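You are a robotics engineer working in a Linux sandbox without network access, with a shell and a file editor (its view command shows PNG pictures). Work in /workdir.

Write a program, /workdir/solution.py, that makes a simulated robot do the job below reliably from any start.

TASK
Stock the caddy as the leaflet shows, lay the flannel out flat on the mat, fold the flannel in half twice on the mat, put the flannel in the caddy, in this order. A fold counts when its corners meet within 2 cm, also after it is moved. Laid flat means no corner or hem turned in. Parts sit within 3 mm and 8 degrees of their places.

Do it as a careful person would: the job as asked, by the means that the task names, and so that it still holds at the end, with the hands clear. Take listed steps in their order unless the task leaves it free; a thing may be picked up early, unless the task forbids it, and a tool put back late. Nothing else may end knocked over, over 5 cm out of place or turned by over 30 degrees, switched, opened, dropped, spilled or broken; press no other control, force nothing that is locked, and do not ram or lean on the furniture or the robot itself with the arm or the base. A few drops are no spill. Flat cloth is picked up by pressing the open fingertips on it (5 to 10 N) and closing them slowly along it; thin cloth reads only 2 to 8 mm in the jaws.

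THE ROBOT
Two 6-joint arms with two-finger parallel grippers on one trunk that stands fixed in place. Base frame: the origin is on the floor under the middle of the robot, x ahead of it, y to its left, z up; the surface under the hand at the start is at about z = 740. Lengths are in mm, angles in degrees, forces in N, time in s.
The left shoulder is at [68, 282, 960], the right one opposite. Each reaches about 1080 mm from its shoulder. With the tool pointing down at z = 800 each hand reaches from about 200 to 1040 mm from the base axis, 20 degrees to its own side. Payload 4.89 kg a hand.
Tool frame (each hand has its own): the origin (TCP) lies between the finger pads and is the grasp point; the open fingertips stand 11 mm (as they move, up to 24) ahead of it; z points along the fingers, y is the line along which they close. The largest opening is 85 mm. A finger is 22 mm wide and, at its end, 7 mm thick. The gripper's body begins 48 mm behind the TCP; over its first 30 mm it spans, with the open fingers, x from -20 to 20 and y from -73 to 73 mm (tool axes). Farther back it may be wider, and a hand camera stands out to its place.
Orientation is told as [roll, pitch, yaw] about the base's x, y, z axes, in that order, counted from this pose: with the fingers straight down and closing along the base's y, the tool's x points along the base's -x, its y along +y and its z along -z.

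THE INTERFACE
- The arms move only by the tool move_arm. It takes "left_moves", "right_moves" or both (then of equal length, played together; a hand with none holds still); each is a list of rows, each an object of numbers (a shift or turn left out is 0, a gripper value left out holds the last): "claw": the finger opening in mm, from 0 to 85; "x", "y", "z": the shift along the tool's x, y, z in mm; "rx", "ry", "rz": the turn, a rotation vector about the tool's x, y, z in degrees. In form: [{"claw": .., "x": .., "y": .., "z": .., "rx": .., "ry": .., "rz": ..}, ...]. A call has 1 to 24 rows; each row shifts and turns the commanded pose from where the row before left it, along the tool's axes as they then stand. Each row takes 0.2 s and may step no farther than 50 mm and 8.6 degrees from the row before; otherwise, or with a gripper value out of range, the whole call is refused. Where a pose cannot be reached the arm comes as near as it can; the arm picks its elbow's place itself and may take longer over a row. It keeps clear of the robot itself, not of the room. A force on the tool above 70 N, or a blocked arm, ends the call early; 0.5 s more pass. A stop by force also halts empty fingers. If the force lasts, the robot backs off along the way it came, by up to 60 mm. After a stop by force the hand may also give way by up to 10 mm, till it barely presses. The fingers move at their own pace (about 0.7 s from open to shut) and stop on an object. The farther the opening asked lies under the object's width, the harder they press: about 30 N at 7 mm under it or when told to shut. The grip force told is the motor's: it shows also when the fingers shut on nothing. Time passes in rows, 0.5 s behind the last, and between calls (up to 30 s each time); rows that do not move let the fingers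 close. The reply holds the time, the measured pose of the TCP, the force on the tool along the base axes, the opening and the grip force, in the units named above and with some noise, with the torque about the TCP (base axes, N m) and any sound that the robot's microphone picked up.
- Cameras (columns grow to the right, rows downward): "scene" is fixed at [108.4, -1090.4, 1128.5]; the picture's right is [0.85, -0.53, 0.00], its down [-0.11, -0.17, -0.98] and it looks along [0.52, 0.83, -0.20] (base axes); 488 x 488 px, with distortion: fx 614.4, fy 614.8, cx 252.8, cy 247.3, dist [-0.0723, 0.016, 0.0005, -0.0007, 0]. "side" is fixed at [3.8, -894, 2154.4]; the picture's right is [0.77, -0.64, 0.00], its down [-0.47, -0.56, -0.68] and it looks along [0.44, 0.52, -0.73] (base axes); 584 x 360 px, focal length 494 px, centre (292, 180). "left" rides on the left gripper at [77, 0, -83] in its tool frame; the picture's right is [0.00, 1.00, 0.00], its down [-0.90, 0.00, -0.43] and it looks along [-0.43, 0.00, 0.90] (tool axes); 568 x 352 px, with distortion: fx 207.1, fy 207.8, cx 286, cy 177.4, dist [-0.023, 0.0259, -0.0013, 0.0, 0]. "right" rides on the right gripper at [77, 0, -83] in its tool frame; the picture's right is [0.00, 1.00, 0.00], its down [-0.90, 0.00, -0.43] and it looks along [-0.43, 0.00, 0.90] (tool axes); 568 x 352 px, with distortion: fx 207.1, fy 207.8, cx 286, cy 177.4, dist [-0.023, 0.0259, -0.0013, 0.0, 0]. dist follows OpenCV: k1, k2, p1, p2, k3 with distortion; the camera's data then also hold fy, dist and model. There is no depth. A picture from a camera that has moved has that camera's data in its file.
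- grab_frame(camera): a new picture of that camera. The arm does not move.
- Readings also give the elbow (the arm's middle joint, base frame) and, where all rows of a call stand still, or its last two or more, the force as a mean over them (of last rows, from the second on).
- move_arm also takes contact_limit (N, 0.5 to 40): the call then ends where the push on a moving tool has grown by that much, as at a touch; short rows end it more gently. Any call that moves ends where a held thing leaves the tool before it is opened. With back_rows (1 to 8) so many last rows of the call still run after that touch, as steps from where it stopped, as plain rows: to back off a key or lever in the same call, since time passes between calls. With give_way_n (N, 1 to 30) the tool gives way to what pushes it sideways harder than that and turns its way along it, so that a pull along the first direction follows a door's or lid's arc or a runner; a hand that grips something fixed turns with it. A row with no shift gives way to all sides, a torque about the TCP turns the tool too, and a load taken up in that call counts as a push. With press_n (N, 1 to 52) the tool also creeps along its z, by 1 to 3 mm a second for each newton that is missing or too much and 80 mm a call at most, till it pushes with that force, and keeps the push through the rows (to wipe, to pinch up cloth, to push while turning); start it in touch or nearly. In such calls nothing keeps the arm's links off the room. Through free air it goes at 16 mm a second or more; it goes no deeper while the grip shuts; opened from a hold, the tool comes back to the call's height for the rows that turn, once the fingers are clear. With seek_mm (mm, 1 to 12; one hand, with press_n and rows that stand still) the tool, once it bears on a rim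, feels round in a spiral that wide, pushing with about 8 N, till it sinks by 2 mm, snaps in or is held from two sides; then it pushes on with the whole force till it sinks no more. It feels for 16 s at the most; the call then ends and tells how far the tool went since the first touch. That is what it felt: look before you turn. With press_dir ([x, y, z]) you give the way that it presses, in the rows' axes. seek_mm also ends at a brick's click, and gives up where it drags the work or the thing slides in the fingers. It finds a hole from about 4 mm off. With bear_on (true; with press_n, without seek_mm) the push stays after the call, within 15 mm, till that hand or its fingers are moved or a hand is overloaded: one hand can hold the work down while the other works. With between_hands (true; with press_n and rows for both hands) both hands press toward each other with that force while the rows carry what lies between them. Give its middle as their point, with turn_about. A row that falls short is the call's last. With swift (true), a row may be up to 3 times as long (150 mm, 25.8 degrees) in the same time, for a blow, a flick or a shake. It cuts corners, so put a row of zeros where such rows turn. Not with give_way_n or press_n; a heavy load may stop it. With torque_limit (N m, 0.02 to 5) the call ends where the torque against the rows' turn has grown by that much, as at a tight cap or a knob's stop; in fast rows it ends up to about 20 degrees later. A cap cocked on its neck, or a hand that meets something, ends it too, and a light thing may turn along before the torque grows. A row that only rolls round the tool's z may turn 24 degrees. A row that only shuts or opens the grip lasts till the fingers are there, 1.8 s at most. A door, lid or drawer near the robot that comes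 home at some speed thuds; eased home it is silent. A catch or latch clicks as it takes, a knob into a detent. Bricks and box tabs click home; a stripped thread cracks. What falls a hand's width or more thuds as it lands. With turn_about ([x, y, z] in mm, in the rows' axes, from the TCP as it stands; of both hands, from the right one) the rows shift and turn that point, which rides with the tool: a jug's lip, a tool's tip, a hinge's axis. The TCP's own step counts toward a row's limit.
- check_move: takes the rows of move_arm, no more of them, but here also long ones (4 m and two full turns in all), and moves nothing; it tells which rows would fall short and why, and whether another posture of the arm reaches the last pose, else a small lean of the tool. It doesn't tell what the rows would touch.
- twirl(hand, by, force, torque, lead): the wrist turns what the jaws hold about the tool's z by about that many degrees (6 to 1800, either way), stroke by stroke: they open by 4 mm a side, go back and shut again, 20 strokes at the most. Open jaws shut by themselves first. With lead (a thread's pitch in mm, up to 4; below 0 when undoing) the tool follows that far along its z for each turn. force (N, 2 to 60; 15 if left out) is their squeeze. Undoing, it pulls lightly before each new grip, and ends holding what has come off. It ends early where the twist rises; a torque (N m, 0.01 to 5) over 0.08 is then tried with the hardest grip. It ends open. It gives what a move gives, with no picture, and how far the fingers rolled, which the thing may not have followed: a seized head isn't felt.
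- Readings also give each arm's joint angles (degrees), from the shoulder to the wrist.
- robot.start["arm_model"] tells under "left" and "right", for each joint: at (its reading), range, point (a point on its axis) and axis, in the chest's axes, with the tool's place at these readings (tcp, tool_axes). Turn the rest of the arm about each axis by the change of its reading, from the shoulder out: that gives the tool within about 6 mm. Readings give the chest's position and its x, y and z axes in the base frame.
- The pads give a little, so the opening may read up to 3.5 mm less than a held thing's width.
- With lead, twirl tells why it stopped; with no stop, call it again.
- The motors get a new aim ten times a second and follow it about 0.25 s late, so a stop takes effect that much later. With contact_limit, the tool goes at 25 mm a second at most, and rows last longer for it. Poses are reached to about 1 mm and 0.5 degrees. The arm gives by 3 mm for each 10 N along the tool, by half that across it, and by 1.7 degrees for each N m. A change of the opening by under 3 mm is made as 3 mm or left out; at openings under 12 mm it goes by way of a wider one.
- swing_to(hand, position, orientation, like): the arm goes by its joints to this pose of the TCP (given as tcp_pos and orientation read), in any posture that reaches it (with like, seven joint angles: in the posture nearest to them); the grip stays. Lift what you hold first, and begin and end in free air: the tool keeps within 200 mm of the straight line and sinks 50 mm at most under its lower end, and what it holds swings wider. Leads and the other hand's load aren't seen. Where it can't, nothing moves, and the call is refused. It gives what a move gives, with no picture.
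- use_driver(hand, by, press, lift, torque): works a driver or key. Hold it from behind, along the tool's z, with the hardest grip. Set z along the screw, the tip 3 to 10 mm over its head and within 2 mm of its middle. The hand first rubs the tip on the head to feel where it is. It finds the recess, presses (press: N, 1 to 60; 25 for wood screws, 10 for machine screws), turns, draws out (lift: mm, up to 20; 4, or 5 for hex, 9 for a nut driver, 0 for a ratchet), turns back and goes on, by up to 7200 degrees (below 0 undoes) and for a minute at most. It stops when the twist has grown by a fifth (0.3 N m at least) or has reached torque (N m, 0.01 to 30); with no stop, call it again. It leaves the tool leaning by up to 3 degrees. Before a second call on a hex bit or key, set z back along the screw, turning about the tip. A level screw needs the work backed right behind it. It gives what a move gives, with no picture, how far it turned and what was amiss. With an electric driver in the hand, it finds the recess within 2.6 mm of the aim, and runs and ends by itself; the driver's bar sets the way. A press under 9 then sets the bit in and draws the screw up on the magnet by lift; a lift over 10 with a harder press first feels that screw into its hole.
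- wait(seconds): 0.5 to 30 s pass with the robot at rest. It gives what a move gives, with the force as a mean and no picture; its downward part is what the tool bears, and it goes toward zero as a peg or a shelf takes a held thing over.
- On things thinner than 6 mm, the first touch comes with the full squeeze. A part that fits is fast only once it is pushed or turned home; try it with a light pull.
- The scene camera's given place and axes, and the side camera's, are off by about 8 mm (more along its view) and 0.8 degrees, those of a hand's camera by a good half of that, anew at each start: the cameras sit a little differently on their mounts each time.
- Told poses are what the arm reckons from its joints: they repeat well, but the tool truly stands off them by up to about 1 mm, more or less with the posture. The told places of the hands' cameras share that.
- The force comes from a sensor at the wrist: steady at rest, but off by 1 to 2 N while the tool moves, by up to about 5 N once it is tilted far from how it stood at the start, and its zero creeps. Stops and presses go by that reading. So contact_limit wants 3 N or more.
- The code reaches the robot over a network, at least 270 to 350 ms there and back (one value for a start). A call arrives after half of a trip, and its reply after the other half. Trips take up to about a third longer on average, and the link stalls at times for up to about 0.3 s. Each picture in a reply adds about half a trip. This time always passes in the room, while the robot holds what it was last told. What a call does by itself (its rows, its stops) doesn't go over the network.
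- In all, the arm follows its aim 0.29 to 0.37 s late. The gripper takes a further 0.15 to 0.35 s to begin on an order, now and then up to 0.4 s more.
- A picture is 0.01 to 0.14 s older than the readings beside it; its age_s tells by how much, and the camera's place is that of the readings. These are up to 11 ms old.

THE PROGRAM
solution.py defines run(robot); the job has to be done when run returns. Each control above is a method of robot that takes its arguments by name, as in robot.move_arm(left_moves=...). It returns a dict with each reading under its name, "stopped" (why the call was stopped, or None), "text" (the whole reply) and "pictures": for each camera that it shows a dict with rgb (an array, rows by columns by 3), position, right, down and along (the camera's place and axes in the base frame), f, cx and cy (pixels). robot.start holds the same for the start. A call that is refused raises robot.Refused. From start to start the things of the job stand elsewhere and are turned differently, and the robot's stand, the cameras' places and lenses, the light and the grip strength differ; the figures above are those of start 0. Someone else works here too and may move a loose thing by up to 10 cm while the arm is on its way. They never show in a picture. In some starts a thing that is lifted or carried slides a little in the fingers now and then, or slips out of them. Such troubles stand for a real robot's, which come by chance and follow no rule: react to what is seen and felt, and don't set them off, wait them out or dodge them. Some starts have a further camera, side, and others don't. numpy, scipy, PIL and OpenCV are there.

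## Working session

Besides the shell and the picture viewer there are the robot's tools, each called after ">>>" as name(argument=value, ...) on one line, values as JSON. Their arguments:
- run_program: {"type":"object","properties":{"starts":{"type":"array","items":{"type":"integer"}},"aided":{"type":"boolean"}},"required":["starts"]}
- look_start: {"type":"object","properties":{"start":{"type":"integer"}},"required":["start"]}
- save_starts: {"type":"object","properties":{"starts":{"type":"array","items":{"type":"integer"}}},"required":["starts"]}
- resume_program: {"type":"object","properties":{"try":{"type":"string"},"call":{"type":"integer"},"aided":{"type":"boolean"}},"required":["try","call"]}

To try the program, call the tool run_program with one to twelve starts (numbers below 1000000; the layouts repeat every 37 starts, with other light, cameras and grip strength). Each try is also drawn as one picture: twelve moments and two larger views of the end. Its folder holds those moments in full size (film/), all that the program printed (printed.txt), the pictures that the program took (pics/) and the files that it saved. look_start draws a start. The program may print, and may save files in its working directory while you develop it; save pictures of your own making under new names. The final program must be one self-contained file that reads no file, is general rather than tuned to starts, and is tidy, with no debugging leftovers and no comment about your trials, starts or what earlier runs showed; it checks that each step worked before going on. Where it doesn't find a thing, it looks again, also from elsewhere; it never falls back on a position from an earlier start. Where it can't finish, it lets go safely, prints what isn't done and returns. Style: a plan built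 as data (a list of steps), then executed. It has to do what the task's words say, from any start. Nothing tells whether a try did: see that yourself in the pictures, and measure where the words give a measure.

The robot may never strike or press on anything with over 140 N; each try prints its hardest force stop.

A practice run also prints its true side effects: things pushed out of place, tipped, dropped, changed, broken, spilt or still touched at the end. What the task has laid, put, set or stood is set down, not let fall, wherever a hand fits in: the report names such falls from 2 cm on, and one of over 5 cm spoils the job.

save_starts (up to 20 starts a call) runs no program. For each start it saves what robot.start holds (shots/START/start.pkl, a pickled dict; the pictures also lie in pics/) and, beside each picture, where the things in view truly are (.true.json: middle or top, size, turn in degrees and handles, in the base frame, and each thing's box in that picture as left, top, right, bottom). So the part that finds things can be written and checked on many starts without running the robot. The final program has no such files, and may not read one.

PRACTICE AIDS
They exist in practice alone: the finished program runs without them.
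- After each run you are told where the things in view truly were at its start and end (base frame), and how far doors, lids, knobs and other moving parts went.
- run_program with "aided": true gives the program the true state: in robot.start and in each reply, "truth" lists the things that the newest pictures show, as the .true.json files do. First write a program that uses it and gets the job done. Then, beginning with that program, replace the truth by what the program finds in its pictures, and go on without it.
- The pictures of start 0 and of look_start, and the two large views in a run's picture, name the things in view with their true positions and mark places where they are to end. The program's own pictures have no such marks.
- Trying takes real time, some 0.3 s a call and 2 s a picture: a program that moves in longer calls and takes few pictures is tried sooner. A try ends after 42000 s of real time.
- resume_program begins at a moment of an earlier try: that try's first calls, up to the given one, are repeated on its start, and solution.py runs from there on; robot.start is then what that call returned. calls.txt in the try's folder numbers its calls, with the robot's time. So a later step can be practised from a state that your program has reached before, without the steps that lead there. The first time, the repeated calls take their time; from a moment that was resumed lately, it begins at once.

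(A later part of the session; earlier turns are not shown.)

```bash
cd /workdir; sed -n 275,292p src/f_fold.py; cat src/g_plan.py; cat src/c_see.py
```

```text
            for hand in HANDS: self.rig.look(hand)  #D
            if all(1.0 < self.rig.opening(hand) < 8 + 4 * layers for hand in HANDS):
                self.carry(self.hem_path(place, [(10, 40, 50)]))
                return place, width, place[0] - ends[:, 0]
            self.rig.grip(dict.fromkeys(HANDS, [85]))
            self.go(self.hem_path(place, APPROACH[-2::-1]))
        raise Mishap

    def release_hem(self, place, station, way, layers=1):
        """Open the fingers at this station and take them that way off the hem."""
        ahead, rise, pitch = station
        for hand in self.grips: self.rig.look(hand)  #D
        self.rig.grip(dict.fromkeys(HANDS, [12 + 3 * layers]))
        self.go(self.hem_path(place, [(ahead + way, rise, pitch), (ahead + way, rise + 40, pitch), (ahead, 125, np.clip(pitch, -15, 25))]), step=20)


def paths_of(stations):
    return {hand: [poses[hand] for poses in stations] for hand in stations[0]}


# ---------------------------------------------------------------- the job

ROUNDS = 4


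class Step(NamedTuple):
    """What a step is for, the action that does and checks it, and the step to go back to if it goes wrong."""
    text: str
    action: Callable
    back_to: str = ""


def plan_for(stocker, folder):
    spread = "lay the flannel out flat"
    return [Step("find the mat, the caddy and the parts", stocker.survey),
            *[Step(f"seat {name}", partial(stocker.try_to_stock, index)) for index, name in enumerate(SEAT_NAMES)],
            Step("seat the parts that had to wait", stocker.stock_the_rest),
            Step(spread, folder.spread),
            Step("fold the flannel in half", folder.fold_once, spread),
            Step("fold the flannel in half again", folder.fold_again, spread),
            Step("see where the caddy stands", stocker.revisit),
            Step("put the flannel in the caddy", folder.stow, spread),
            Step("take the hands clear", partial(let_go_safely, stocker.rig))]


def let_go_safely(rig):
    """Set down whatever a hand still holds, open the hands and take them out of the way."""
    for hand in HANDS:
        if rig.reading[hand + "_grasp_force"] > 5 and rig.opening(hand) > 0.45:
            rig.move({hand: [shifted(rig.aim[hand], (TABLE + 20 - rig.aim[hand][2]) * UP)]}, contact_limit=5.0)
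            rig.grip({hand: [min(rig.opening(hand) + 12, 85)]})
    rig.move({hand: [at_least(rig.aim[hand], 930), PARKED[hand]] for hand in HANDS})


def run(robot):
    rig, bench = Rig(robot), Bench()
    folder = Folder(rig, bench)
    plan = plan_for(Stocker(rig, bench), folder)
    texts, index, rounds = [step.text for step in plan], 0, 1
    try:
        while index < len(plan):
            try:
                log("STEP", texts[index], rig.reading["t"])  #D
                plan[index].action()
                index += 1
            except Mishap:
                where()  #D
                rig.look("scene")  #D
                rounds += 1
                if rounds > ROUNDS or not plan[index].back_to:
                    folder.put_down()
                    raise Failed("it went wrong at every try") from None
                index = texts.index(plan[index].back_to)
    except (Failed, robot.Refused) as error:
        print(f"Stopped: {error}. Not done: {'; '.join(texts[index:-1])}.")
        log("FAILED", error)  #D
        let_go_safely(rig)
    finally:  #D
        pickle.dump(_PICS, open("pics.pkl", "wb"))  #D


# ---------------------------------------------------------------- seeing the flannel

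CLOTH, LAYER = 310.0, 3.0


def cloth_mask(view, shine):
    """The pixels that show the flannel: those that are plainly yellow, and the warm ones within so many pixels of them."""
    rgb = cv2.GaussianBlur(view.rgb, (0, 0), 0.7) + 4
    logs = np.log(rgb)
    rgb /= np.exp(np.median((logs - logs[..., 1:2])[np.ptp(logs, axis=-1) < 0.3], axis=0))
    red, green, blue = np.moveaxis(np.log(rgb), -1, 0)
    amount = (rgb[..., 0] + rgb[..., 1]) / 2 - rgb[..., 2]
    yellow = ndimage.binary_opening(((green - blue) - 0.6 * np.abs(red - green) > 0.32) & (amount > 12))
    warm = (green - blue > np.maximum(0.18, red - green + 0.03)) & (red - blue > 0.25) & (amount > 10)
    mask = ndimage.binary_dilation(yellow, iterations=shine, mask=warm)
    inner = ndimage.binary_erosion(mask, iterations=2)
    return inner | (mask & (amount > 0.45 * ndimage.maximum_filter(amount, 5)))


def outline_in(view, ground, middle, half, shine=8):
    """The flannel's outline round the middle, as plane points in the frame of the ground."""
    points = grid(middle, (half, half), 1.0, LAYER)
    patch = ndimage.binary_opening(view.sample(cloth_mask(view, shine), carried(ground, points)) > 0.5)
    contours = cv2.findContours(patch.astype(np.uint8), cv2.RETR_EXTERNAL, cv2.CHAIN_APPROX_NONE)[0]
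    best = max(contours, key=cv2.contourArea, default=None)
    if best is None or cv2.contourArea(best) < 600:
        raise Mishap
    return points[best[:, 0, 1], best[:, 0, 0], :2]


def extreme(points, angle, band=1.5):
    reach = points @ heading(angle)
    return points[reach > reach.max() - band].mean(axis=0)


def coverage(outline):
    """The share of the open flannel's area that this outline holds."""
    return cv2.contourArea(outline.astype(np.float32)) / CLOTH ** 2


class Tip(NamedTuple):
    """A point of the flannel's outline, and the direction from there into the cloth."""
    point: np.ndarray
    inward: float

    def inside(self, depth):
        return self.point + depth * heading(self.inward)

    def offsets(self, outline, reach):
        """How far inward and how far aside the outline's points within reach lie."""
        near = outline[norm(outline - self.point) < reach] - self.point
        if len(near) < 20:
            raise Mishap
        return near @ heading(self.inward), near @ heading(self.inward + 90)

    def refound(self, outline):
        """The same tip on this outline."""
        depth, aside = self.offsets(outline, 45.0)
        rank = depth + 0.25 * np.abs(aside)
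        best = rank < rank.min() + 1.5
        return self._replace(point=self.inside(depth[best].mean()) + aside[best].mean() * heading(self.inward + 90))

    def squared(self, outline):
        """The point in which the two edges beside this square corner meet, also if the corner is turned in."""
        point, sides = self.refound(outline).point, (self.inward - 45, self.inward + 45)
        for along, inward in (sides, sides[::-1]):
            with suppress(Mishap):
                point = point + np.median(Tip(point + 35 * heading(along), inward).offsets(outline, 25.0)[0]) * heading(inward)
        return point


def tip_at(outline, point):
    """The tip at this point of the outline; it points along the middle between its two sides."""
    near = outline[norm(outline - point) < 45] - point
    return Tip(point, bearing((near / np.maximum(norm(near), 10)[:, None]).sum(axis=0)))


def corner_toward(outline, angle):
    """The square corner of the outline that points along this bearing."""
    return Tip(extreme(outline, angle), angle + 180).squared(outline)


def ends_of(outline):
    """The right and the left end of the outline's near side."""
    return np.array([corner_toward(outline, angle) for angle in (225, 135)])


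def corners_of(outline):
    """The corners of an outline that lies about square: near right, far right, far left, near left."""
    return np.array([extreme(outline, angle) for angle in (225, 315, 45, 135)])


def square_of(outline):
    """The same corners, as the points in which the lines along the four sides meet."""
    corners, lines = corners_of(outline), []
    for start, end in zip(corners, np.roll(corners, -1, axis=0)):
        share, aside = (outline - start) @ unit(end - start) / max(norm(end - start), 1.0), (outline - start) @ across(unit(end - start))
        side = outline[(np.abs(share - 0.5) < 0.35) & (np.abs(aside) < 40)]
        if len(side) < 20:
            raise Mishap
        dx, dy, x, y = cv2.fitLine(side.astype(np.float32), cv2.DIST_HUBER, 0, 0.01, 0.01).ravel()
        lines.append([dy, -dx, dy * x - dx * y])
    return np.array([np.linalg.lstsq(pair[:, :2], pair[:, 2], rcond=None)[0] for pair in np.stack([np.roll(lines, 1, axis=0), lines], 1).astype(float)])


def sides_of(corners):
    return norm(np.roll(corners, -1, axis=0) - corners)


def misfit(outline, corners):
    """How far the sides between the corners are from the outline, for 30 points on each side."""
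    sides = np.linspace(corners, np.roll(corners, -1, axis=0), 30, axis=1)
    return spatial.cKDTree(outline).query(sides)[0]
```

```bash
cd /workdir; cat src/e_stock.py
```

```text
# ---------------------------------------------------------------- planning grasps

JAW_PLAY, RELEASE_PLAY = 12.0, 4.0
TILTS = (0, 8, 16, 24, 32, 45, 58, 90)
REGRASP_SPOT = (-50.0, 0.0)


class Hold(NamedTuple):
    """How a hand holds a part: the tool's frame in the part's frame, and the width between the pads."""
    hand: str
    grip: np.ndarray
    width: float

    def pose(self, part_frame):
        return pose_of(part_frame @ self.grip)


class Goal(NamedTuple):
    """Where a part is to be set down: a spot of the caddy, the level of its foot, its stance and the rim it has to pass."""
    spot: tuple
    level: float
    stance: int
    rim: float

    def place(self, bench):
        return bench.in_caddy(self.spot) + [0, 0, -90 * (self.stance > 0)]


@lru_cache
def hand_points(width, play):
    """Points on the outside of the gripper and its camera, in the tool's frame."""
    tip, inner = tip_ahead(width), (width + play) / 2
    profile = ((0, 7, 11), (6, 10, 7), (11, 13.5, 7), (20, 7, 11), (25, 13.5, 7), (38, 15, 14), (48, 22, 14))
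    points = [(x, y, tip - back) for back, thick, half in profile for x in (-half, 0, half) for y in (inner, inner + thick)]
    points += [(x, y, z) for x in (-20, 0, 20) for y in np.linspace(0, 52 + inner / 2, 6) for z in (-48, -78)]
    points += [(x, y, -110) for x, y in 45 * heading(np.arange(0, 181, 30)).T]
    points += [(84 + x, y, -90 + z) for x, z in 26 * heading(np.arange(0, 360, 45)).T for y in (0, 20)]
    return np.vstack([points, np.array(points) * [1, -1, 1]])


def clearance(points, blocks):
    return min([points[:, 2].min() - TABLE] + [np.maximum(block.gap(points), points[:, 2] - block.top).min() for block in blocks])


def grips(kind):
    """The ways to grip a part, apart from its symmetry: merit, the tool's frame in the part's, width."""
    for tilt, sign, side in itertools.product(TILTS, (1, -1), range(2 - kind.round)):
        for depth in ((19.0, 14.0, 9.0) if tilt < 90 else (kind.size[2] / 2,)) * (tilt > 0 or sign > 0):
            axes, width = turn_matrix("z", 90 * side) @ lean_matrix((sign * tilt, 0)) @ TOOL_DOWN, kind.size[1 - side]
            past_axis = 6.0 * (kind.round or tilt == 90) * at_height(axes[:2, 2], 0)
            tips = (kind.size[2] / 2 - depth) * UP + past_axis
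            yield 0.6 * min(depth, 19), frame(tips - tip_ahead(width) * axes[:, 2], axes), width


def symmetries(kind):
    """The turns after which a part looks the same, but for the pot's label."""
    flips = (0,) if kind is POT else (0, 180)
    spins = np.arange(0, 360, 10 if kind.round else 180)
    return [frame(np.zeros(3), turn_matrix("z", spin) @ turn_matrix("x", flip)) for flip in flips for spin in spins]


def pose_merit(hand, tool, width, play, blocks):
    """How good it is to have the tool there; minus infinity if it cannot be."""
    if abs(tool[2, 1]) > 0.05 or tool[2, 2] > -0.5:
        return -np.inf
    q = pose_of(tool)
    postures = [Posture(hand, shifted(q, rise * UP)) for rise in (0, 100)]
    if abs(q[5]) > 135 or postures[0].wrist[0] > 950 or not all(posture.fine(12) for posture in postures):
        return -np.inf
    room, tilt = clearance(np.vstack([carried(tool, hand_points(width, play)), postures[0].underside()]), blocks), norm(q[3:5])
    if room < -1.5:
        return -np.inf
    return 3 * min(room, 6) + 0.2 * min(room, 20) - 15 * (room < 0) - abs(q[5]) / 45 - 0.1 * tilt - (tilt / 18) ** 2


def plan_carry(bench, part, goal):
    """The best hold that suits both the part's place and the goal, and the part's frame at the goal in the caddy's frame."""
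    blocks = bench.blocks(part) + [Block(bench.caddy, CADDY_SIZE, TRAY_FLOOR), Block(bench.mat, MAT_SIZE, MAT_TOP)]
    end, turns = part.kind.frame(goal.place(bench), goal.level, goal.stance), symmetries(part.kind)
    label_turned = (1 - np.eye(len(turns))) * 12 * (part.kind is POT and part.stance == 0)
    best = (-np.inf, None)
    for (bonus, grip, width), hand in itertools.product(grips(part.kind), HANDS[::-1]):
        puts = [bonus + pose_merit(hand, end @ turn @ grip, width, RELEASE_PLAY, blocks) for turn in turns]
        if max(puts) + 22 > best[0]:
            merits = np.add.outer([pose_merit(hand, part.frame @ turn @ grip, width, JAW_PLAY, blocks) for turn in turns], puts) - label_turned
            if merits.max() > best[0]:
                pick, put = (turns[k] for k in np.unravel_index(merits.argmax(), merits.shape))
                best = (merits.max(), (Hold(hand, pick @ grip, width), np.linalg.inv(level_frame(bench.caddy)) @ end @ put @ pick.T))
    return best[1]


def plan_route(bench, part):
    """The next goal of a part, with its plan: the seat, or else the tray, from where a new hold brings it further.

    A pot that lies is stood up in the tray first, where its label can be read."""
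    seat = Goal(part.seat, part.kind.seat_level, 0, PIN_TOP if part.kind is DRUM else RACK_TOP)
    standing, lying = (Goal(REGRASP_SPOT, TRAY_FLOOR, stance, TRAY_FLOOR) for stance in (0, part.stance))
    for goal in (standing, seat, lying) if part.kind is POT and part.stance else (seat, standing, lying):
        plan = plan_carry(bench, part, goal)
        if plan:
            return goal, *plan
    raise Failed(f"no hold brings the {part.kind.name} to its seat")


def cruise_height(bench, part, hold, start, end):
    """The least height of the TCP at which hand and part pass clear of everything between the two poses."""
    points = np.vstack([hand_points(hold.width, 0.0), carried(np.linalg.inv(hold.grip), part.kind.shape()[:, :3])])
    way = [start + share * (end - start) for share in np.linspace(0, 1, 25)]
    swept, blocks = np.vstack([at_height(q, 0) + points @ tool_axes(q).T for q in way]), bench.blocks(part)
    tops = np.max([np.where(block.gap(swept) < 12, block.top, TRAY_FLOOR) for block in blocks], axis=0)
    return max((tops - swept[:, 2]).max() + 12, end[2])


# ---------------------------------------------------------------- stocking

PARKED = {"left": pose((640, 480, 1000)), "right": pose((640, -420, 1000))}
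SURVEY_MIDDLES = {"left": (730.0, 250.0), "right": (730.0, -170.0)}
SURVEY_STATIONS = (((0, 0, 1000), 0, (0, 0)), ((20, -90, 960), 55, (0, 18)), ((110, -30, 940), 100, (8, 0)), ((-70, 0, 930), 0, (32, 0)),
                   ((20, 90, 960), -55, (0, -18)), ((110, 30, 940), -100, (8, 0)), ((60, 0, 960), 0, (-15, 0)))
PART_RANGE = ((830.0, -150.0), (290.0, 480.0))
SAFE_FOOT = TABLE + 85
PECKS = ((0, 0), (2.4, 0), (-2.4, 0), (0, 2), (0, -2), (0, 0), (4.8, 0), (-4.8, 0))
SEAT_NAMES = ("the first stick", "the second stick", "the third stick", "the first drum", "the second drum", "the pot")
RING = np.vstack([1.1 * heading(np.arange(0, 361, 45)).T, (0, 0)])


class Stocker:
    """Finds the things on the table and puts the parts into the caddy."""

    def __init__(self, rig, bench):
        self.rig, self.bench = rig, bench

    def tour(self, offset=(0.0, 0.0)):
        """Pictures of the table from all round."""
        views = []
        self.rig.move({hand: [at_least(self.rig.aim[hand], 930)] for hand in HANDS}, claw=dict.fromkeys(HANDS, 85))
        for point, yaw, lean in SURVEY_STATIONS:
            self.rig.move({hand: [pose(at_height(np.add(SURVEY_MIDDLES[hand], offset), 0) + point, yaw, lean)] for hand in HANDS})
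            views += [self.rig.look(hand) for hand in HANDS]
        return views

    def survey(self):
        """Calibrate the cameras, and find mat, caddy and parts."""
        rig, bench = self.rig, self.bench
        for offset in ((0, 0), (-40, 70), (-40, -70)):
            views = self.tour(offset)
            fingers = [FingerView([view for view in views if view.hand == hand]) for hand in HANDS]
            places = [footprint(views, size) for size in (MAT_SIZE, CADDY_SIZE)]
            found = all(place is not None for place in places) and calibrate(views, fingers, *places)
            if found:
                rig.mounts, bench.mat, bench.caddy = found
                rig.eyes = {view.hand: view.told for view in fingers}
                for view in views:
                    view.mount(rig.mounts[view.hand])
                bench.learn_table(views)
                bench.read_rack(views)
                for part in bench.parts:
                    bench.search(part, views, *PART_RANGE)
                return
        raise Failed("the mat and the caddy were not found")

    def make_room(self, hand):
        """Park the other hand."""
        other = HANDS[1 - HANDS.index(hand)]
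        if norm(self.rig.aim[other] - PARKED[other]) > 10:
            self.rig.move({other: [at_least(self.rig.aim[other], 930), PARKED[other]]})

    def look_round(self, spot):
        """Three pictures of a spot of the table, from different sides."""
        hand, views = "right" if spot[1] < 60 else "left", []
        self.make_room(hand)
        for yaw in (-60.0, 0.0, 60.0):
            q = leant_to_reach(hand, at_height(spot[:2] - 50 * heading(yaw), 920), yaw)
            self.rig.move({hand: [at_least(self.rig.aim[hand], 900), q]}, claw={hand: 85})
            views.append(self.rig.look(hand))
        return views

    def find_caddy(self, views):
        """Bring the caddy's place up to date, also if it has been moved."""
        bench = self.bench
        if not bench.refit_caddy(views, bench.part_blocks(None)):
            views = self.tour()
            place = footprint(views, CADDY_SIZE)
            if place is None or not bench.refit_caddy(views, [], place):
                raise Failed("the caddy was not found")

    def find_part(self, part):
        """Look for a part that is not where it was: first round that place, then all over the table."""
        last, part.place, part.seated = part.place, None, False
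        if last is not None and self.bench.search(part, self.look_round(last), last, (170, 170)):
            return
        views = self.tour()
        self.find_caddy(views)
        if not self.bench.search(part, views, *PART_RANGE):
            raise Failed(f"the {part.kind.name} was not found")

    def holds(self, hold):
        return -4.5 < self.rig.opening(hold.hand) - hold.width < 2.5

    def release(self, hand, opening):
        self.rig.grip({hand: [opening]})
        self.rig.move({hand: [shifted(self.rig.aim[hand], 12 * UP), at_least(self.rig.aim[hand], 870)]})

    def pick(self, part, hold):
        """Take the part; returns the hold as the camera measures it."""
        rig, bench, hand, views = self.rig, self.bench, hold.hand, []
        self.make_room(hand)
        for rise, least in ((95, 880), (42, 838)):
            seen, over = part.place, at_least(shifted(hold.pose(part.frame), rise * UP), least)
            rig.move({hand: [over] if views else [at_least(rig.aim[hand], least), over]}, claw={hand: 85})
            views.append(rig.look(hand))
            if not bench.refit(part, views) or norm(part.place[:2] - seen[:2]) > 8:
                raise Mishap
        q = hold.pose(part.frame)
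        rig.grip({hand: [hold.width + JAW_PLAY]})
        rig.move({hand: [shifted(q, min(27.0, part.block.top - part.level) * UP)]})
        blocked = rig.move({hand: [q]}, contact_limit=5.0)
        if not blocked:
            rig.grip({hand: [0]})
        if blocked or not self.holds(hold):
            self.release(hand, hold.width + JAW_PLAY)
            raise Mishap
        miss = np.linalg.inv(part.frame @ hold.grip) @ rig.tool(hand)
        rig.look(hand)  #D
        log("   miss", miss[:3, 3].round(2).tolist(), np.degrees(miss[0, 2]))  #D
        return hold._replace(grip=hold.grip @ frame(miss[:3, 3] * [1, 0, 1], turn_matrix("y", np.degrees(miss[0, 2]))))

    def carry(self, part, hold, path, **options):
        """Move the held part, and make sure that it is still there."""
        self.rig.move({hold.hand: path}, **options)
        if not self.holds(hold):
            part.place = self.rig.aim[hold.hand][:3].copy()
            self.release(hold.hand, hold.width + JAW_PLAY)
            raise Mishap

    def put_back(self, part, hold):
        """Set the held part down where it came from."""
        home = hold.pose(part.frame)
        height = home[2] + SAFE_FOOT - part.level
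        self.carry(part, hold, [at_least(self.rig.aim[hold.hand], height), at_least(home, height), shifted(home, 15 * UP)])
        self.carry(part, hold, [shifted(home, -3 * UP)], contact_limit=4.0)
        self.release(hold.hand, hold.width + JAW_PLAY)

    def put(self, part, hold, goal, end):
        """Carry the held part to the goal, where its frame in the caddy's is to be end, and set it down."""
        rig, bench, hand = self.rig, self.bench, hold.hand

        def aim(rise, ahead=0.0, aside=0.0):
            q = hold.pose(level_frame(bench.caddy) @ end)
            return shifted(q, at_height(ahead * heading(q[5]) + aside * heading(q[5] + 90), rise))

        def sees_caddy(near=None):
            view = rig.look(hand)
            blocks = bench.part_blocks(part) + [part.kind.block_round(view.tool @ np.linalg.inv(hold.grip))]
            return bench.refit_caddy([view], blocks, near=near)

        def short():
            return rig.pose(hand)[2] - aim(0)[2]

        entry = goal.rim - goal.level + 9
        height = cruise_height(bench, part, hold, rig.aim[hand], aim(entry))
        self.carry(part, hold, [at_least(rig.aim[hand], height), at_least(aim(0), height)], step=40)
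        if not sees_caddy():
            log("CADDY LOST")  #D
            self.put_back(part, hold)
            self.find_caddy(self.tour())
            raise Mishap
        self.carry(part, hold, [at_least(aim(0), height), aim(entry)], step=30)
        for count, offset in enumerate(PECKS):
            if count % 5 == 0:
                sees_caddy(goal.spot)
            over = aim(max(entry, short()), *offset)
            self.carry(part, hold, [over, aim(-3, *offset)], contact_limit=4.0)
            log("SHORT", short(), offset, rig.force(hand), rig.reading[hand + "_wrist_torque"])  #D
            if short() > 10:
                self.carry(part, hold, [aim(short(), *spot) for spot in RING + offset], press_n=5.0, press_dir=downward(over))
                log("SHORT ring", short())  #D
            if 2 < short() < 17:
                self.carry(part, hold, [aim(-3, *offset)], contact_limit=8.0)
                log("SHORT+", short())  #D
            if short() < 10:
                break
            self.carry(part, hold, [shifted(rig.aim[hand], 5 * UP)])
        else:
            self.put_back(part, hold)
            raise Mishap
        rig.look(hand)  #D
        self.release(hand, hold.width + RELEASE_PLAY)
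        part.place, part.level, part.stance, part.seated = goal.place(bench), goal.level, goal.stance, goal.spot == part.seat
        rig.grip({hand: [85]})
        if not self.rests(part, [rig.look(hand)]) and not self.rests(part, self.look_round(part.place)):
            log("NOT SEEN")  #D
            raise Mishap

    def rests(self, part, views):
        """Whether the pictures show the part where it was set down."""
        bench = self.bench
        bench.refit_caddy(views, bench.part_blocks(None))
        quality, place, _ = bench.match(part, views, part.place, part.stance)
        log("check", quality, (place - part.place)[:2])  #D
        return quality > 0.55 and norm((place - part.place)[:2]) < (3 if part.seated else 8)

    def stock(self, part, attempts):
        """Seat one part."""
        lost = part.place is None
        for _ in range(attempts):
            if lost:
                self.find_part(part)
            if part.kind is POT and part.stance == 0:
                views = self.look_round(part.place)
                self.bench.refit(part, views)
                self.bench.read_label(part, views)
            goal, hold, end = plan_route(self.bench, part)
            log("STOCK", part.kind.name, part.place, part.stance, goal, hold.hand, hold.pose(part.frame), hold.pose(level_frame(self.bench.caddy) @ end))  #D
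            try:
                self.put(part, self.pick(part, hold), goal, end)
                lost = False
            except Mishap:
                where()  #D
                lost = True
            if part.seated:
                return
        raise Failed(f"the {part.kind.name} could not be seated")

    def try_to_stock(self, index):
        """Seat this part; if that fails it waits until the others are out of its way."""
        with suppress(Failed):
            self.stock(self.bench.parts[index], 6)

    def stock_the_rest(self):
        for part in self.bench.parts:
            if not part.seated:
                self.find_part(part)
                self.stock(part, 6)

    def revisit(self):
        self.find_caddy(self.look_round(self.bench.caddy))
```

```bash
cd /workdir; ls runs | tail -30; ls runs/053* | head -40
```

```text
051_start24
051_start3
051_start5
051_start6
051_start8
051_start9
052_start1
052_start10
052_start11
052_start14
052_start19
052_start2
052_start24
052_start25
052_start3
052_start4
052_start6
052_start7
053_start1
053_start10
053_start13
053_start14
053_start19
053_start2
053_start20
053_start24
053_start25
053_start4
053_start5
053_start6
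runs/053_start1:
calls.txt
film
film.png
log.txt
pics
pics.pkl
printed.txt
solution.py

runs/053_start10:
calls.txt
film
film.png
log.txt
pics
pics.pkl
printed.txt
solution.py

runs/053_start13:
calls.txt
film
film.png
log.txt
pics
pics.pkl
printed.txt
solution.py

runs/053_start14:
calls.txt
film
film.png
log.txt
pics
pics.pkl
printed.txt
solution.py
```

```bash
cd /workdir; cat runs/053_start14/log.txt | cut -c1-260 | head -80; cat runs/053_start14/printed.txt | tail -30
```

```text
STEP find the mat, the caddy and the parts 0.0
   t 1.0 w 3 n 1   L [644.  461.4 997.4   0.1   0.    0. ] F[-0.1  0.   0. ] o85.1 g0.0 R [ 592.2 -118.9 1000.6    0.     0.1   -0.1] F[0.1 0.1 0.1] o85.1 g0.0
   t 3.2 w 5 n 6   L [ 730.4  249.8 1000.5    0.1    0.1    0. ] F[-0.6  0.1 -0.1] o85.1 g0.1 R [ 729.9 -169.8 1000.2    0.     0.1   -0.1] F[0.2 0.2 0.6] o85.1 g0.0
   pic 0 left [[814, 535, 763], [750, 480, 743], [666, 360, 743], [806, 437, 743]] 808.0 0.19
   pic 1 right [[814, 535, 763], [750, 480, 743], [666, 360, 743], [806, 437, 743]] 808.0 0.19
   t 6.8 w 6 n 8   L [750.  160.5 959.8  -0.1  17.8  55.2] F[ 0.4 -0.5 -1.4] o85.1 g0.1 R [ 750.9 -260.2  960.4    0.    17.8   54.9] F[ 0.  -0.2 -0.8] o85.1 g0.0
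   pic 2 left [[814, 535, 763], [750, 480, 743], [666, 360, 743], [806, 437, 743]] 808.0 0.19
   pic 3 right [[814, 535, 763], [750, 480, 743], [666, 360, 743], [806, 437, 743]] 808.0 0.19
   t 10.4 w 6 n 7   L [840.5 220.6 939.5   8.1  -0.1 100.1] F[ 0.2 -0.3  0.1] o85.1 g0.0 R [ 840.3 -200.   939.8    8.     0.1  100.2] F[-0.3  0.  -0.3] o85.1 g0.1
   pic 4 left [[814, 535, 763], [750, 480, 743], [666, 360, 743], [806, 437, 743]] 808.0 0.19
   pic 5 right [[814, 535, 763], [750, 480, 743], [666, 360, 743], [806, 437, 743]] 808.0 0.19
   t 15.4 w 10 n 15   L [660.3 250.2 929.6  32.1   0.2  -0. ] F[-0.1  0.  -0.4] o85.1 g0.1 R [ 660.8 -170.2  929.9   32.2    0.1   -0.1] F[ 0.2  1.1 -2.2] o85.1 g0.0
   pic 6 left [[814, 535, 763], [750, 480, 743], [666, 360, 743], [806, 437, 743]] 808.0 0.19
   pic 7 right [[814, 535, 763], [750, 480, 743], [666, 360, 743], [806, 437, 743]] 808.0 0.19
   t 19.5 w 7 n 10   L [749.7 340.1 960.4  -0.1 -18.2 -55.1] F[-0.1 -0.2  0.4] o85.1 g0.1 R [749.9 -79.6 960.3   0.  -18.1 -55.1] F[-0.1  0.4  0. ] o85.1 g0.0
   pic 8 left [[814, 535, 763], [750, 480, 743], [666, 360, 743], [806, 437, 743]] 808.0 0.19
   pic 9 right [[814, 535, 763], [750, 480, 743], [666, 360, 743], [806, 437, 743]] 808.0 0.19
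   t 23.1 w 6 n 7   L [ 840.   279.6  939.5    7.9   -0.1 -100. ] F[ 0.1  0.5 -0.3] o85.1 g0.1 R [ 840.4 -140.   939.6    8.    -0.1  -99.9] F[-0.1  0.6 -0.4] o85.1 g0.0
   pic 10 left [[814, 535, 763], [750, 480, 743], [666, 360, 743], [806, 437, 743]] 808.0 0.19
   pic 11 right [[814, 535, 763], [750, 480, 743], [666, 360, 743], [806, 437, 743]] 808.0 0.19
   t 27.9 w 9 n 14   L [789.8 249.8 959.5 -14.9   0.2   0.1] F[-0.3 -0.2 -1.5] o85.1 g0.0 R [ 790.5 -170.1  959.8  -15.     0.1   -0.2] F[0.6 0.  0.6] o85.1 g0.0
   pic 12 left [[814, 535, 763], [750, 480, 743], [666, 360, 743], [806, 437, 743]] 808.0 0.19
   pic 13 right [[814, 535, 763], [750, 480, 743], [666, 360, 743], [806, 437, 743]] 808.0 0.19
footprint 0.7 [782. 412.   0.]
footprint 0.7 [754.  64.   0.]
calibration 0.91 [-1.89, 4.26, 6.59, 0.46, -0.59, 0.21, -3.62, 4.36, 4.28, -0.11, 0.08, -0.44, 783.83, 402.56, -0.02, 763.93, 59.64, 0.01]
   candidate red stick 0 0.58 [ 765. -192.    0.]
   match red stick 0 0.97 0.86 [765.9, -190.5, 28.3]
   match red stick 0 0.97 0.86 [765.9, -190.5, 28.9]
   match red stick 0 0.54 0.78 [767.3, -191.2, 82.7]
   match red stick 0 0.44 0.79 [766.3, -191.1, 152.2]
   candidate green stick 0 0.49 [ 936. -213.    0.]
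   match green stick 0 0.43 0.79 [937.7, -214.9, 21.2]
   match green stick 0 0.88 0.85 [936.6, -214.4, 81.9]
   match green stick 0 0.87 0.85 [936.6, -214.3, 83.0]
   match green stick 0 0.56 0.77 [934.5, -215.7, 129.6]
   candidate white stick 0 0.59 [ 849. -141.   90.]
   candidate white stick 0 0.41 [1017. -174.   90.]
   candidate white stick 0 0.3 [1071.   222.   157.5]
   match white stick 0 0.95 0.95 [850.1, -142.4, 92.6]
   match white stick 0 0.71 0.95 [849.4, -142.2, 97.9]
   match white stick 0 0.49 0.75 [845.5, -138.3, 187.4]
   match white stick 0 0.43 0.83 [847.4, -140.8, 225.5]
   candidate felt drum 0 0.7 [ 708. -111.    0.]
   candidate felt drum 0 0.54 [963.  48.   0.]
   candidate felt drum 0 0.21 [1059.  213.    0.]
   match felt drum 0 0.91 0.94 [709.6, -111.7, -0.0]
   candidate felt drum 0 0.54 [963.  48.   0.]
   candidate felt drum 0 0.21 [1059.  213.    0.]
   candidate felt drum 0 0.2 [1119. -501.    0.]
   match felt drum 0 0.86 0.73 [964.7, 49.1, -0.0]
   candidate polish pot 0 0.69 [ 639. -165.    0.]
   candidate polish pot 0 0.28 [ 990. -462.    0.]
   candidate polish pot 0 0.22 [ 639. -492.    0.]
   match polish pot 0 0.88 0.8 [637.1, -166.1, 0.0]
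STEP seat the first stick 27.9
STOCK red stick [ 765.9 -190.5   28.3] 0 Goal(spot=(118.0, 94.0), level=748.0, stance=0, rim=767.7) left [ 762.9 -184.8  805.6    7.6  -14.1  -61.7] [881.9 160.1 813.6   0.  -16.  -90. ]
   t 44.4 w 35 n 8   R [ 641.4 -419.1  999.6    0.     0.    -0.1] F[-0.3  0.2  0. ] o85.1 g0.0
   t 48.4 w 10 n 11   L [ 762.2 -183.5  900.3    7.5  -14.4  -61.9] F[ 0.  -0.5  0.4] o85.1 g0.2
   pic 14 left [[814, 535, 763], [750, 480, 743], [666, 360, 743], [806, 437, 743]] 808.0 0.19
   match red stick 0 1.0 0.92 [765.2, -191.4, 27.5]
   t 51.2 w 4 n 2   L [ 761.4 -186.9  847.     7.2  -14.3  -62.4] F[0.4 0.  0.5] o85.1 g0.1
   pic 15 left [[814, 535, 763], [750, 480, 743], [666, 360, 743], [806, 437, 743]] 808.0 0.19
   match red stick 0 0.92 0.92 [765.2, -191.4, 27.5]
   t 54.0 w 4 n 1   L [ 761.5 -187.   847.2    7.3  -14.4  -62.4] F[0.  0.1 0.4] o42.2 g0.2
   t 55.2 w 2 n 1   L [ 762.5 -185.1  833.5    7.7  -14.1  -62.5] F[-0.4  0.  -0.2] o42.2 g0.1
   t 57.2 w 3 n 1 {'contact_limit': 5.0}  L [ 762.6 -185.   805.9    7.7  -14.1  -62.5] F[-0.2  0.   0.1] o42.2 g0.2
   t 59.5 w 5 n 1   L [ 762.7 -184.9  806.2    7.7  -14.1  -62.5] F[-0.1 -0.1  0.3] o30.0 g21.3
   pic 16 left [[814, 535, 763], [750, 480, 743], [666, 360, 743], [806, 437, 743]] 808.0 0.19
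   miss [0.24, 0.76, -0.72] 0.0
   t 62.7 w 7 n 12  stopped in row 10 (left hand): the held thing left the tool; the commanded pose is now the measured one L [846.1  58.3 847.6   2.2 -15.6 -81.9] F[ 0.  -0.7  0.2] o0.0 g17.9
   t 64.5 w 4 n 1   L [846.2  58.6 847.6   2.2 -15.6 -81.9] F[ 0.4 -0.4  0.4] o42.2 g0.0
   t 65.8 w 2 n 2   L [846.   58.8 870.2   2.2 -15.6 -81.9] F[-0.4 -0.1  0.4] o42.2 g0.0
MISHAP stock:1231 < put:1177 < carry:1149
   t 69.3 w 5 n 13   L [639.2 480.3 999.9   0.2  -0.3  -0. ] F[ 0.8 -0.3 -0.2] o42.2 g0.0
   t 73.5 w 7 n 14   R [823.8 102.4 920.5   6.5   4.5 -60. ] F[-0.4  0.3 -0.6] o85.1 g0.0
   pic 17 right [[814, 535, 763], [750, 480, 743], [666, 360, 743], [806, 437, 743]] 808.0 0.19
   t 77.7 w 7 n 9   R [795.1  57.8 918.9   0.   -0.1   0. ] F[0.2 0.2 0.5] o85.1 g0.0
   pic 18 right [[814, 535, 763], [750, 480, 743], [666, 360, 743], [806, 437, 743]] 808.0 0.19
   t 81.0 w 4 n 9   R [820.2  14.8 920.2  -0.    0.1  59.9] F[0.3 0.5 0. ] o85.1 g0.0
Stopped: no hold brings the red stick to its seat. Not done: seat the parts that had to wait; lay the flannel out flat; fold the flannel in half; fold the flannel in half again; see where the caddy stands; put the flannel in the caddy.
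```

```bash
cd /workdir; cat src/d_bench.py | sed -n 1,140p
```

```text
# ---------------------------------------------------------------- the things

TABLE = 740.0
MAT_SIZE, MAT_TOP = (376.0, 396.0), TABLE + 2
CADDY_SIZE, WALL_TOP, RACK_TOP, PIN_TOP = (300.0, 236.0), TABLE + 31, TABLE + 27.7, TABLE + 48
TRAY_MIDDLE, TRAY_FLOOR, SOCKET_FLOOR = (-32.0, 0.0), TABLE + 6, TABLE + 8
SLOTS = [(118.0, 94.0), (118.0, 58.0), (118.0, 22.0)]
PINS = [(118.0, -14.0), (118.0, -48.0)]
RECESS = (118.0, -90.0)
WOOD = (0.32, -0.43)
TABS = [(u + end, v) for u, v in SLOTS for end in (-22.5, 22.5)]


def caddy_shape(spacing):
    tray = prism(rectangle((-32, 0), (236, 236), 0.2), TABLE, WALL_TOP, spacing)
    rack = prism(rectangle((118, 0), (64, 236), 0.2), TABLE, RACK_TOP, spacing)
    return np.vstack([tray[tray[:, 0] < 80], rack[rack[:, 0] > 92]])


MAT_SHAPE = prism(rectangle((0, 0), MAT_SIZE, 6), TABLE, MAT_TOP, 20)
CADDY_SHAPE = caddy_shape(14)
RACK_SHAPE = np.vstack([caddy_shape(6), marking(circle(38.4) + RECESS, RACK_TOP)]
                       + [marking(rectangle(tab, (7, 22), 0.2), RACK_TOP) for tab in TABS])
STANCES = (np.eye(3), turn_matrix("y", 90), turn_matrix("z", 90) @ turn_matrix("x", 90))
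LABEL_HALF, LID, BEVEL = 73.0, 10.0, 0.25


class Kind(NamedTuple):
    """A sort of part. Its frame lies in its middle, with z upward when it stands; its tone is relative to the table's."""
    name: str
    size: tuple
    tone: tuple
    seat_level: float

    @property
    def round(self):
        return self.size[0] == self.size[1]

    @property
    def core(self):
        """The stretch of its axis that has the tone."""
        return (self.size[2] / 2 - LID if self is POT else -self.size[2] / 2), self.size[2] / 2

    def extent(self, stance):
        return np.abs(STANCES[stance] @ self.size)

    def frame(self, place, level, stance=0):
        return level_frame(place, level + self.extent(stance)[2] / 2) @ frame(np.zeros(3), STANCES[stance])

    def block_round(self, own):
        """The upright box round a part that has this frame."""
        yaw = bearing(own[:, np.argmin(np.abs(own[2, :3]))])
        size = np.abs(turn_matrix("z", -yaw) @ own[:3, :3]) @ self.size
        return Block(at_height(own[:, 3], yaw), size[:2], own[2, 3] + size[2] / 2, 1.0, own[2, 3] - size[2] / 2)

    @lru_cache
    def shape(self):
        outline = circle(self.size[0]) if self.round else rectangle((0, 0), self.size[:2], 1.5)
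        shape = prism(outline, *self.core, 4.5, crease=True)
        if self is POT:
            seam = shape[:, 8] == -1
            shape[seam, 6:9], shape[seam, 12] = shape[seam, 9:12], True
            body = prism(0.98 * outline, -self.size[2] / 2, self.core[0], 4.5)
            shape = np.vstack([shape, body[body[:, 8] != 1]])
        shape[:, :3] -= BEVEL * np.abs(shape[:, 8:9]) * (shape[:, 6:9] + shape[:, 9:12])
        return shape


STICKS = (Kind("red stick", (30.0, 20.0, 62.0), (0.87, -0.24, -0.47), SOCKET_FLOOR),
          Kind("green stick", (30.0, 20.0, 62.0), (-0.21, -0.55, 0.15), SOCKET_FLOOR),
          Kind("white stick", (30.0, 20.0, 62.0), (0.18, -0.16, 0.65), SOCKET_FLOOR))
DRUM = Kind("felt drum", (26.0, 26.0, 28.0), (0.21, -0.29, 0.54), RACK_TOP)
POT = Kind("polish pot", (36.0, 36.0, 48.0), (0.18, -0.16, -0.55), SOCKET_FLOOR)


class Part:
    """A part: its kind, its seat in the caddy's frame, and where and how it was last seen at rest."""

    def __init__(self, kind, seat):
        self.kind, self.seat, self.seated = kind, seat, False
        self.place, self.level, self.stance = None, TABLE, 0

    @property
    def frame(self):
        return self.kind.frame(self.place, self.level, self.stance)

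    @property
    def block(self):
        size = self.kind.extent(self.stance)
        rounding = size[0] / 2 if self.kind.round and self.stance == 0 else 0.0
        return Block(self.place, size[:2] - 2 * rounding, self.level + size[2], rounding)


# ---------------------------------------------------------------- seeing the things

def likeness(tones, wanted, shade=0.0):
    """How like the wanted tone the tones are (0 to 1); they may be darker by the shade."""
    misses = tones - wanted
    misses[..., 2] -= np.clip(misses[..., 2], -shade, 0)
    return np.exp(-0.5 * ((misses / (np.array([0.06, 0.06, 0.25]) + 0.12 * np.abs(wanted))) ** 2).sum(axis=-1))


def grid(middle, half, cell, z):
    x, y = np.meshgrid(*[c + np.arange(-h, h + 1e-6, cell) for c, h in zip(middle[:2], half)], indexing="ij")
    return np.dstack([x, y, np.full_like(x, z)])


def layers(views, images, points, blocks=()):
    """What each view's image shows at a two-dimensional array of points; NaN where it does not see them."""
    return np.array([np.where(in_sight(view, points, blocks), view.sample(image, points), np.nan) for view, image in zip(views, images)])


def mean_seen(values, axis=None):
    return np.nansum(values, axis=axis) / (np.isfinite(values).sum(axis=axis) + 0.3)


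def contrast(image, inner, outer):
    return cv2.filter2D(image, -1, inner / inner.sum() - outer / outer.sum(), borderType=cv2.BORDER_REPLICATE)


def bare_table(views):
    """For each view, the silhouette of all that hides the blue table top."""
    points, silhouettes = grid((800, 50), (200, 550), 8.0, TABLE), []
    for own in ([view for view in views if view.hand == hand] for hand in HANDS):
        blues = [view.tones[..., 1] - view.tones[..., 0] for view in own]
        level = np.percentile(np.concatenate([view.sample(blue, points)[view.shows(points)] for view, blue in zip(own, blues)]), 92)
        silhouettes += [Silhouette(view, (blue - level + 0.3) / 0.18) for view, blue in zip(own, blues)]
    return silhouettes


def footprint(views, size):
    """The rough place of a rectangle of this size that hides the table top; None if there is none."""
    points, plain = grid((850, 100), (380, 700), 4.0, TABLE), bare_table(views)
    bare = np.sort(np.nan_to_num(layers(plain, [view.outside for view in plain], points)), axis=0)[-2]
    best = (0.4, None)
    for yaw in np.arange(-30.0, 31.0, 2.0):
        gap = Block(np.array([0, 0, yaw]), size, 0).gap(grid((0, 0), (280, 280), 4.0, 0))
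        score = contrast(bare, np.abs(gap - 6) < 7, np.abs(gap + 14) < 13)
```

```bash
cd /workdir; sed -n 80,130p runs/053_start14/log.txt | cut -c1-240; grep -n "STEP\|STOCK\|FAILED\|MISHAP" runs/053_start14/log.txt | cut -c1-200 | tail -30
```

```text
   t 81.0 w 4 n 9   R [820.2  14.8 920.2  -0.    0.1  59.9] F[0.3 0.5 0. ] o85.1 g0.0
   pic 19 right [[814, 535, 763], [750, 480, 743], [666, 360, 743], [806, 437, 743]] 808.0 0.19
   candidate red stick 0 0.47 [817.1  20.3  90. ]
   candidate red stick 0 0.46 [814.1  -0.7  90. ]
   match red stick 0 0.36 0.65 [817.3, 20.0, 82.1]
   match red stick 0 0.36 0.57 [819.5, 23.6, 131.6]
   match red stick 0 0.39 0.5 [822.2, 20.9, 172.4]
   match red stick 0 0.37 0.53 [821.0, 21.8, 237.4]
   match red stick 0 0.45 0.59 [813.7, -3.3, 85.3]
   match red stick 0 0.31 0.51 [815.6, -3.7, 141.5]
   match red stick 0 0.4 0.52 [818.2, 0.3, 173.2]
   match red stick 0 0.36 0.55 [816.7, -0.3, 244.0]
   candidate red stick 1 0.73 [820.1   8.3  90. ]
   match red stick 1 0.45 0.83 [818.4, 10.2, 86.7]
   candidate red stick 2 0.77 [820.1   8.3  90. ]
   match red stick 2 0.72 0.85 [820.3, 9.7, 81.0]
STEP seat the second stick 81.0
STOCK green stick [ 936.6 -214.4   81.9] 0 Goal(spot=(118.0, 58.0), level=748.0, stance=0, rim=767.7) right [ 935.2 -224.2  805.1    3.4   23.8   81.9] [872.1 117.7 813.1  24.    0.    0. ]
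   t 85.8 w 6 n 7   R [ 936.2 -223.9  901.7    3.3   23.6   82.1] F[-0.6  0.5 -0.6] o85.1 g0.1
   pic 20 right [[814, 535, 763], [750, 480, 743], [666, 360, 743], [806, 437, 743]] 808.0 0.19
   match green stick 0 0.93 0.77 [937.4, -213.4, 82.7]
   t 87.7 w 2 n 2   R [ 936.3 -222.1  846.5    2.8   23.9   82.6] F[-0.2 -0.4 -0.3] o85.1 g0.1
   pic 21 right [[814, 535, 763], [750, 480, 743], [666, 360, 743], [806, 437, 743]] 808.0 0.19
   match green stick 0 0.9 0.72 [937.0, -213.7, 82.4]
   t 90.3 w 3 n 1   R [ 936.3 -222.2  846.7    2.8   23.9   82.7] F[ 0.   0.2 -0.8] o32.6 g0.1
   t 91.4 w 2 n 1   R [ 936.6 -222.9  832.5    3.1   23.5   82.8] F[ 0.3 -0.2 -0.1] o32.6 g0.1
   t 94.3 w 5 n 1 {'contact_limit': 5.0}  R [ 936.1 -222.8  805.8    3.1   23.5   82.7] F[ 0.2  0.  -0.6] o32.6 g0.1
   t 95.8 w 3 n 1   R [ 936.2 -222.8  805.8    3.1   23.5   82.7] F[ 0.2 -0.1 -0.7] o20.0 g21.4
   pic 22 right [[814, 535, 763], [750, 480, 743], [666, 360, 743], [806, 437, 743]] 808.0 0.19
   miss [-0.92, -0.42, -0.41] 0.3
   t 100.2 w 10 n 14   R [872.3 117.6 866.8  23.8   0.2   0.2] F[-0.2  0.6 -2. ] o20.0 g21.2
   pic 23 right [[814, 535, 763], [750, 480, 743], [666, 360, 743], [806, 437, 743]] 808.0 0.19
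caddy 0.82 0.92 [764.43, 59.83, -0.11] [0.6 0.1] [-0.1  0.1]
   t 102.2 w 4 n 2   R [873.7 117.8 842.2  23.3  -0.2  -0. ] F[-0.6  1.1 -1.4] o20.0 g21.5
   pic 24 right [[814, 535, 763], [750, 480, 743], [666, 360, 743], [806, 437, 743]] 808.0 0.19
caddy 0.94 0.99 [764.5, 59.39, -0.03] [ 0.1 -0.5] [0. 0.]
   t 105.6 w 7 n 2 {'contact_limit': 4.0} stopped in row 2 (right hand): the force on the tool changed by as much as was asked; the commanded pose now lies on the row's line, as far along as t R [873.9 117.5 813.8  23.7   0.   -0.2] F[ 0.5 
SHORT 0.0 (0, 0) [ 0.5  1.5 -0.5] [-0.16, -0.01, -0.09]
   pic 25 right [[814, 535, 763], [750, 480, 743], [666, 360, 743], [806, 437, 743]] 808.0 0.19
   t 107.7 w 4 n 1   R [873.9 117.5 813.8  23.7   0.   -0.2] F[ 0.2  1.4 -0.8] o24.1 g0.0
   t 109.1 w 2 n 2   R [873.5 118.4 869.1  23.6   0.1  -0.1] F[ 0.5  1.1 -1. ] o24.1 g0.0
   t 111.0 w 3 n 1   R [873.6 118.5 869.9  23.7   0.   -0.2] F[-0.1  0.8 -0.9] o85.1 g0.2
   pic 26 right [[814, 535, 763], [750, 480, 743], [666, 360, 743], [806, 437, 743]] 808.0 0.19
caddy 0.79 0.92 [764.61, 59.48, -0.15] [0.2 0.1] [-0.1  0. ]
   match green stick 0 0.78 0.76 [881.9, 117.0, 0.2]
check 0.78 [-0.9 -0.2]
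STEP seat the third stick 111.0
STOCK white stick [ 850.1 -142.4   92.6] 0 Goal(spot=(118.0, 22.0), level=748.0, stance=0, rim=767.7) left [ 840.5 -142.8  804.5   24.     1.1    2.6] [882.7  90.7 812.5  -0.1 -24.  -90.1]
   t 116.3 w 7 n 16   R [ 639.9 -418.9 1002.9   -0.1   -0.4    0.2] F[ 0.4  0.4 -0.1] o85.1 g0.1
   t 121.6 w 8 n 16   L [ 840.  -143.3  900.6   24.     1.1    2.5] F[ 0.  -0.3  0.2] o85.1 g0.1
   pic 27 left [[814, 535, 763], [750, 480, 743], [666, 360, 743], [806, 437, 743]] 808.0 0.19
1:STEP find the mat, the caddy and the parts 0.0
56:STEP seat the first stick 27.9
57:STOCK red stick [ 765.9 -190.5   28.3] 0 Goal(spot=(118.0, 94.0), level=748.0, stance=0, rim=767.7) left [ 762.9 -184.8  805.6    7.6  -14.1  -61.7] [881.9 160.1 813.6   0.  -16.  -90. ]
74:MISHAP stock:1231 < put:1177 < carry:1149
96:STEP seat the second stick 81.0
97:STOCK green stick [ 936.6 -214.4   81.9] 0 Goal(spot=(118.0, 58.0), level=748.0, stance=0, rim=767.7) right [ 935.2 -224.2  805.1    3.4   23.8   81.9] [872.1 117.7 813.1  24.    0.    0. ]
126:STEP seat the third stick 111.0
127:STOCK white stick [ 850.1 -142.4   92.6] 0 Goal(spot=(118.0, 22.0), level=748.0, stance=0, rim=767.7) left [ 840.5 -142.8  804.5   24.     1.1    2.6] [882.7  90.7 812.5  -0.1 -24.  -90.1]
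157:STEP seat the first drum 147.1
158:STOCK felt drum [ 709.6 -111.7   -0. ] 0 Goal(spot=(118.0, -14.0), level=767.7, stance=0, rim=788.0) left [ 712.1 -111.7  772.6   -8.     0.    -0. ] [881.3  46.  800.3  -0.1  -8.   89.6]
192:STEP seat the second drum 181.4
193:STOCK felt drum [964.7  49.1  -0. ] 0 Goal(spot=(118.0, -48.0), level=767.7, stance=0, rim=788.0) left [957.6  47.9 775.7  23.6   4.2  10. ] [880.8  19.6 803.4  -0.  -24.  -90.1]
222:STEP seat the pot 213.5
232:STOCK polish pot [ 636.4 -165.9   33.4] 0 Goal(spot=(118.0, -90.0), level=748.0, stance=0, rim=767.7) right [ 637.7 -167.8  796.7   -4.4    6.7  -56.6] [881.4 -33.4 804.7   0.    8.  -90.1]
239:MISHAP stock:1231 < pick:1128
256:STOCK polish pot [ 732.6 -164.5   21.5] 0 Goal(spot=(118.0, -90.0), level=748.0, stance=0, rim=767.7) right [ 731.8 -166.8  796.7    2.5    7.6   71.5] [879.9 -32.9 804.7   5.2   6.1  49.9]
285:STEP seat the parts that had to wait 285.1
306:FAILED no hold brings the red stick to its seat
```

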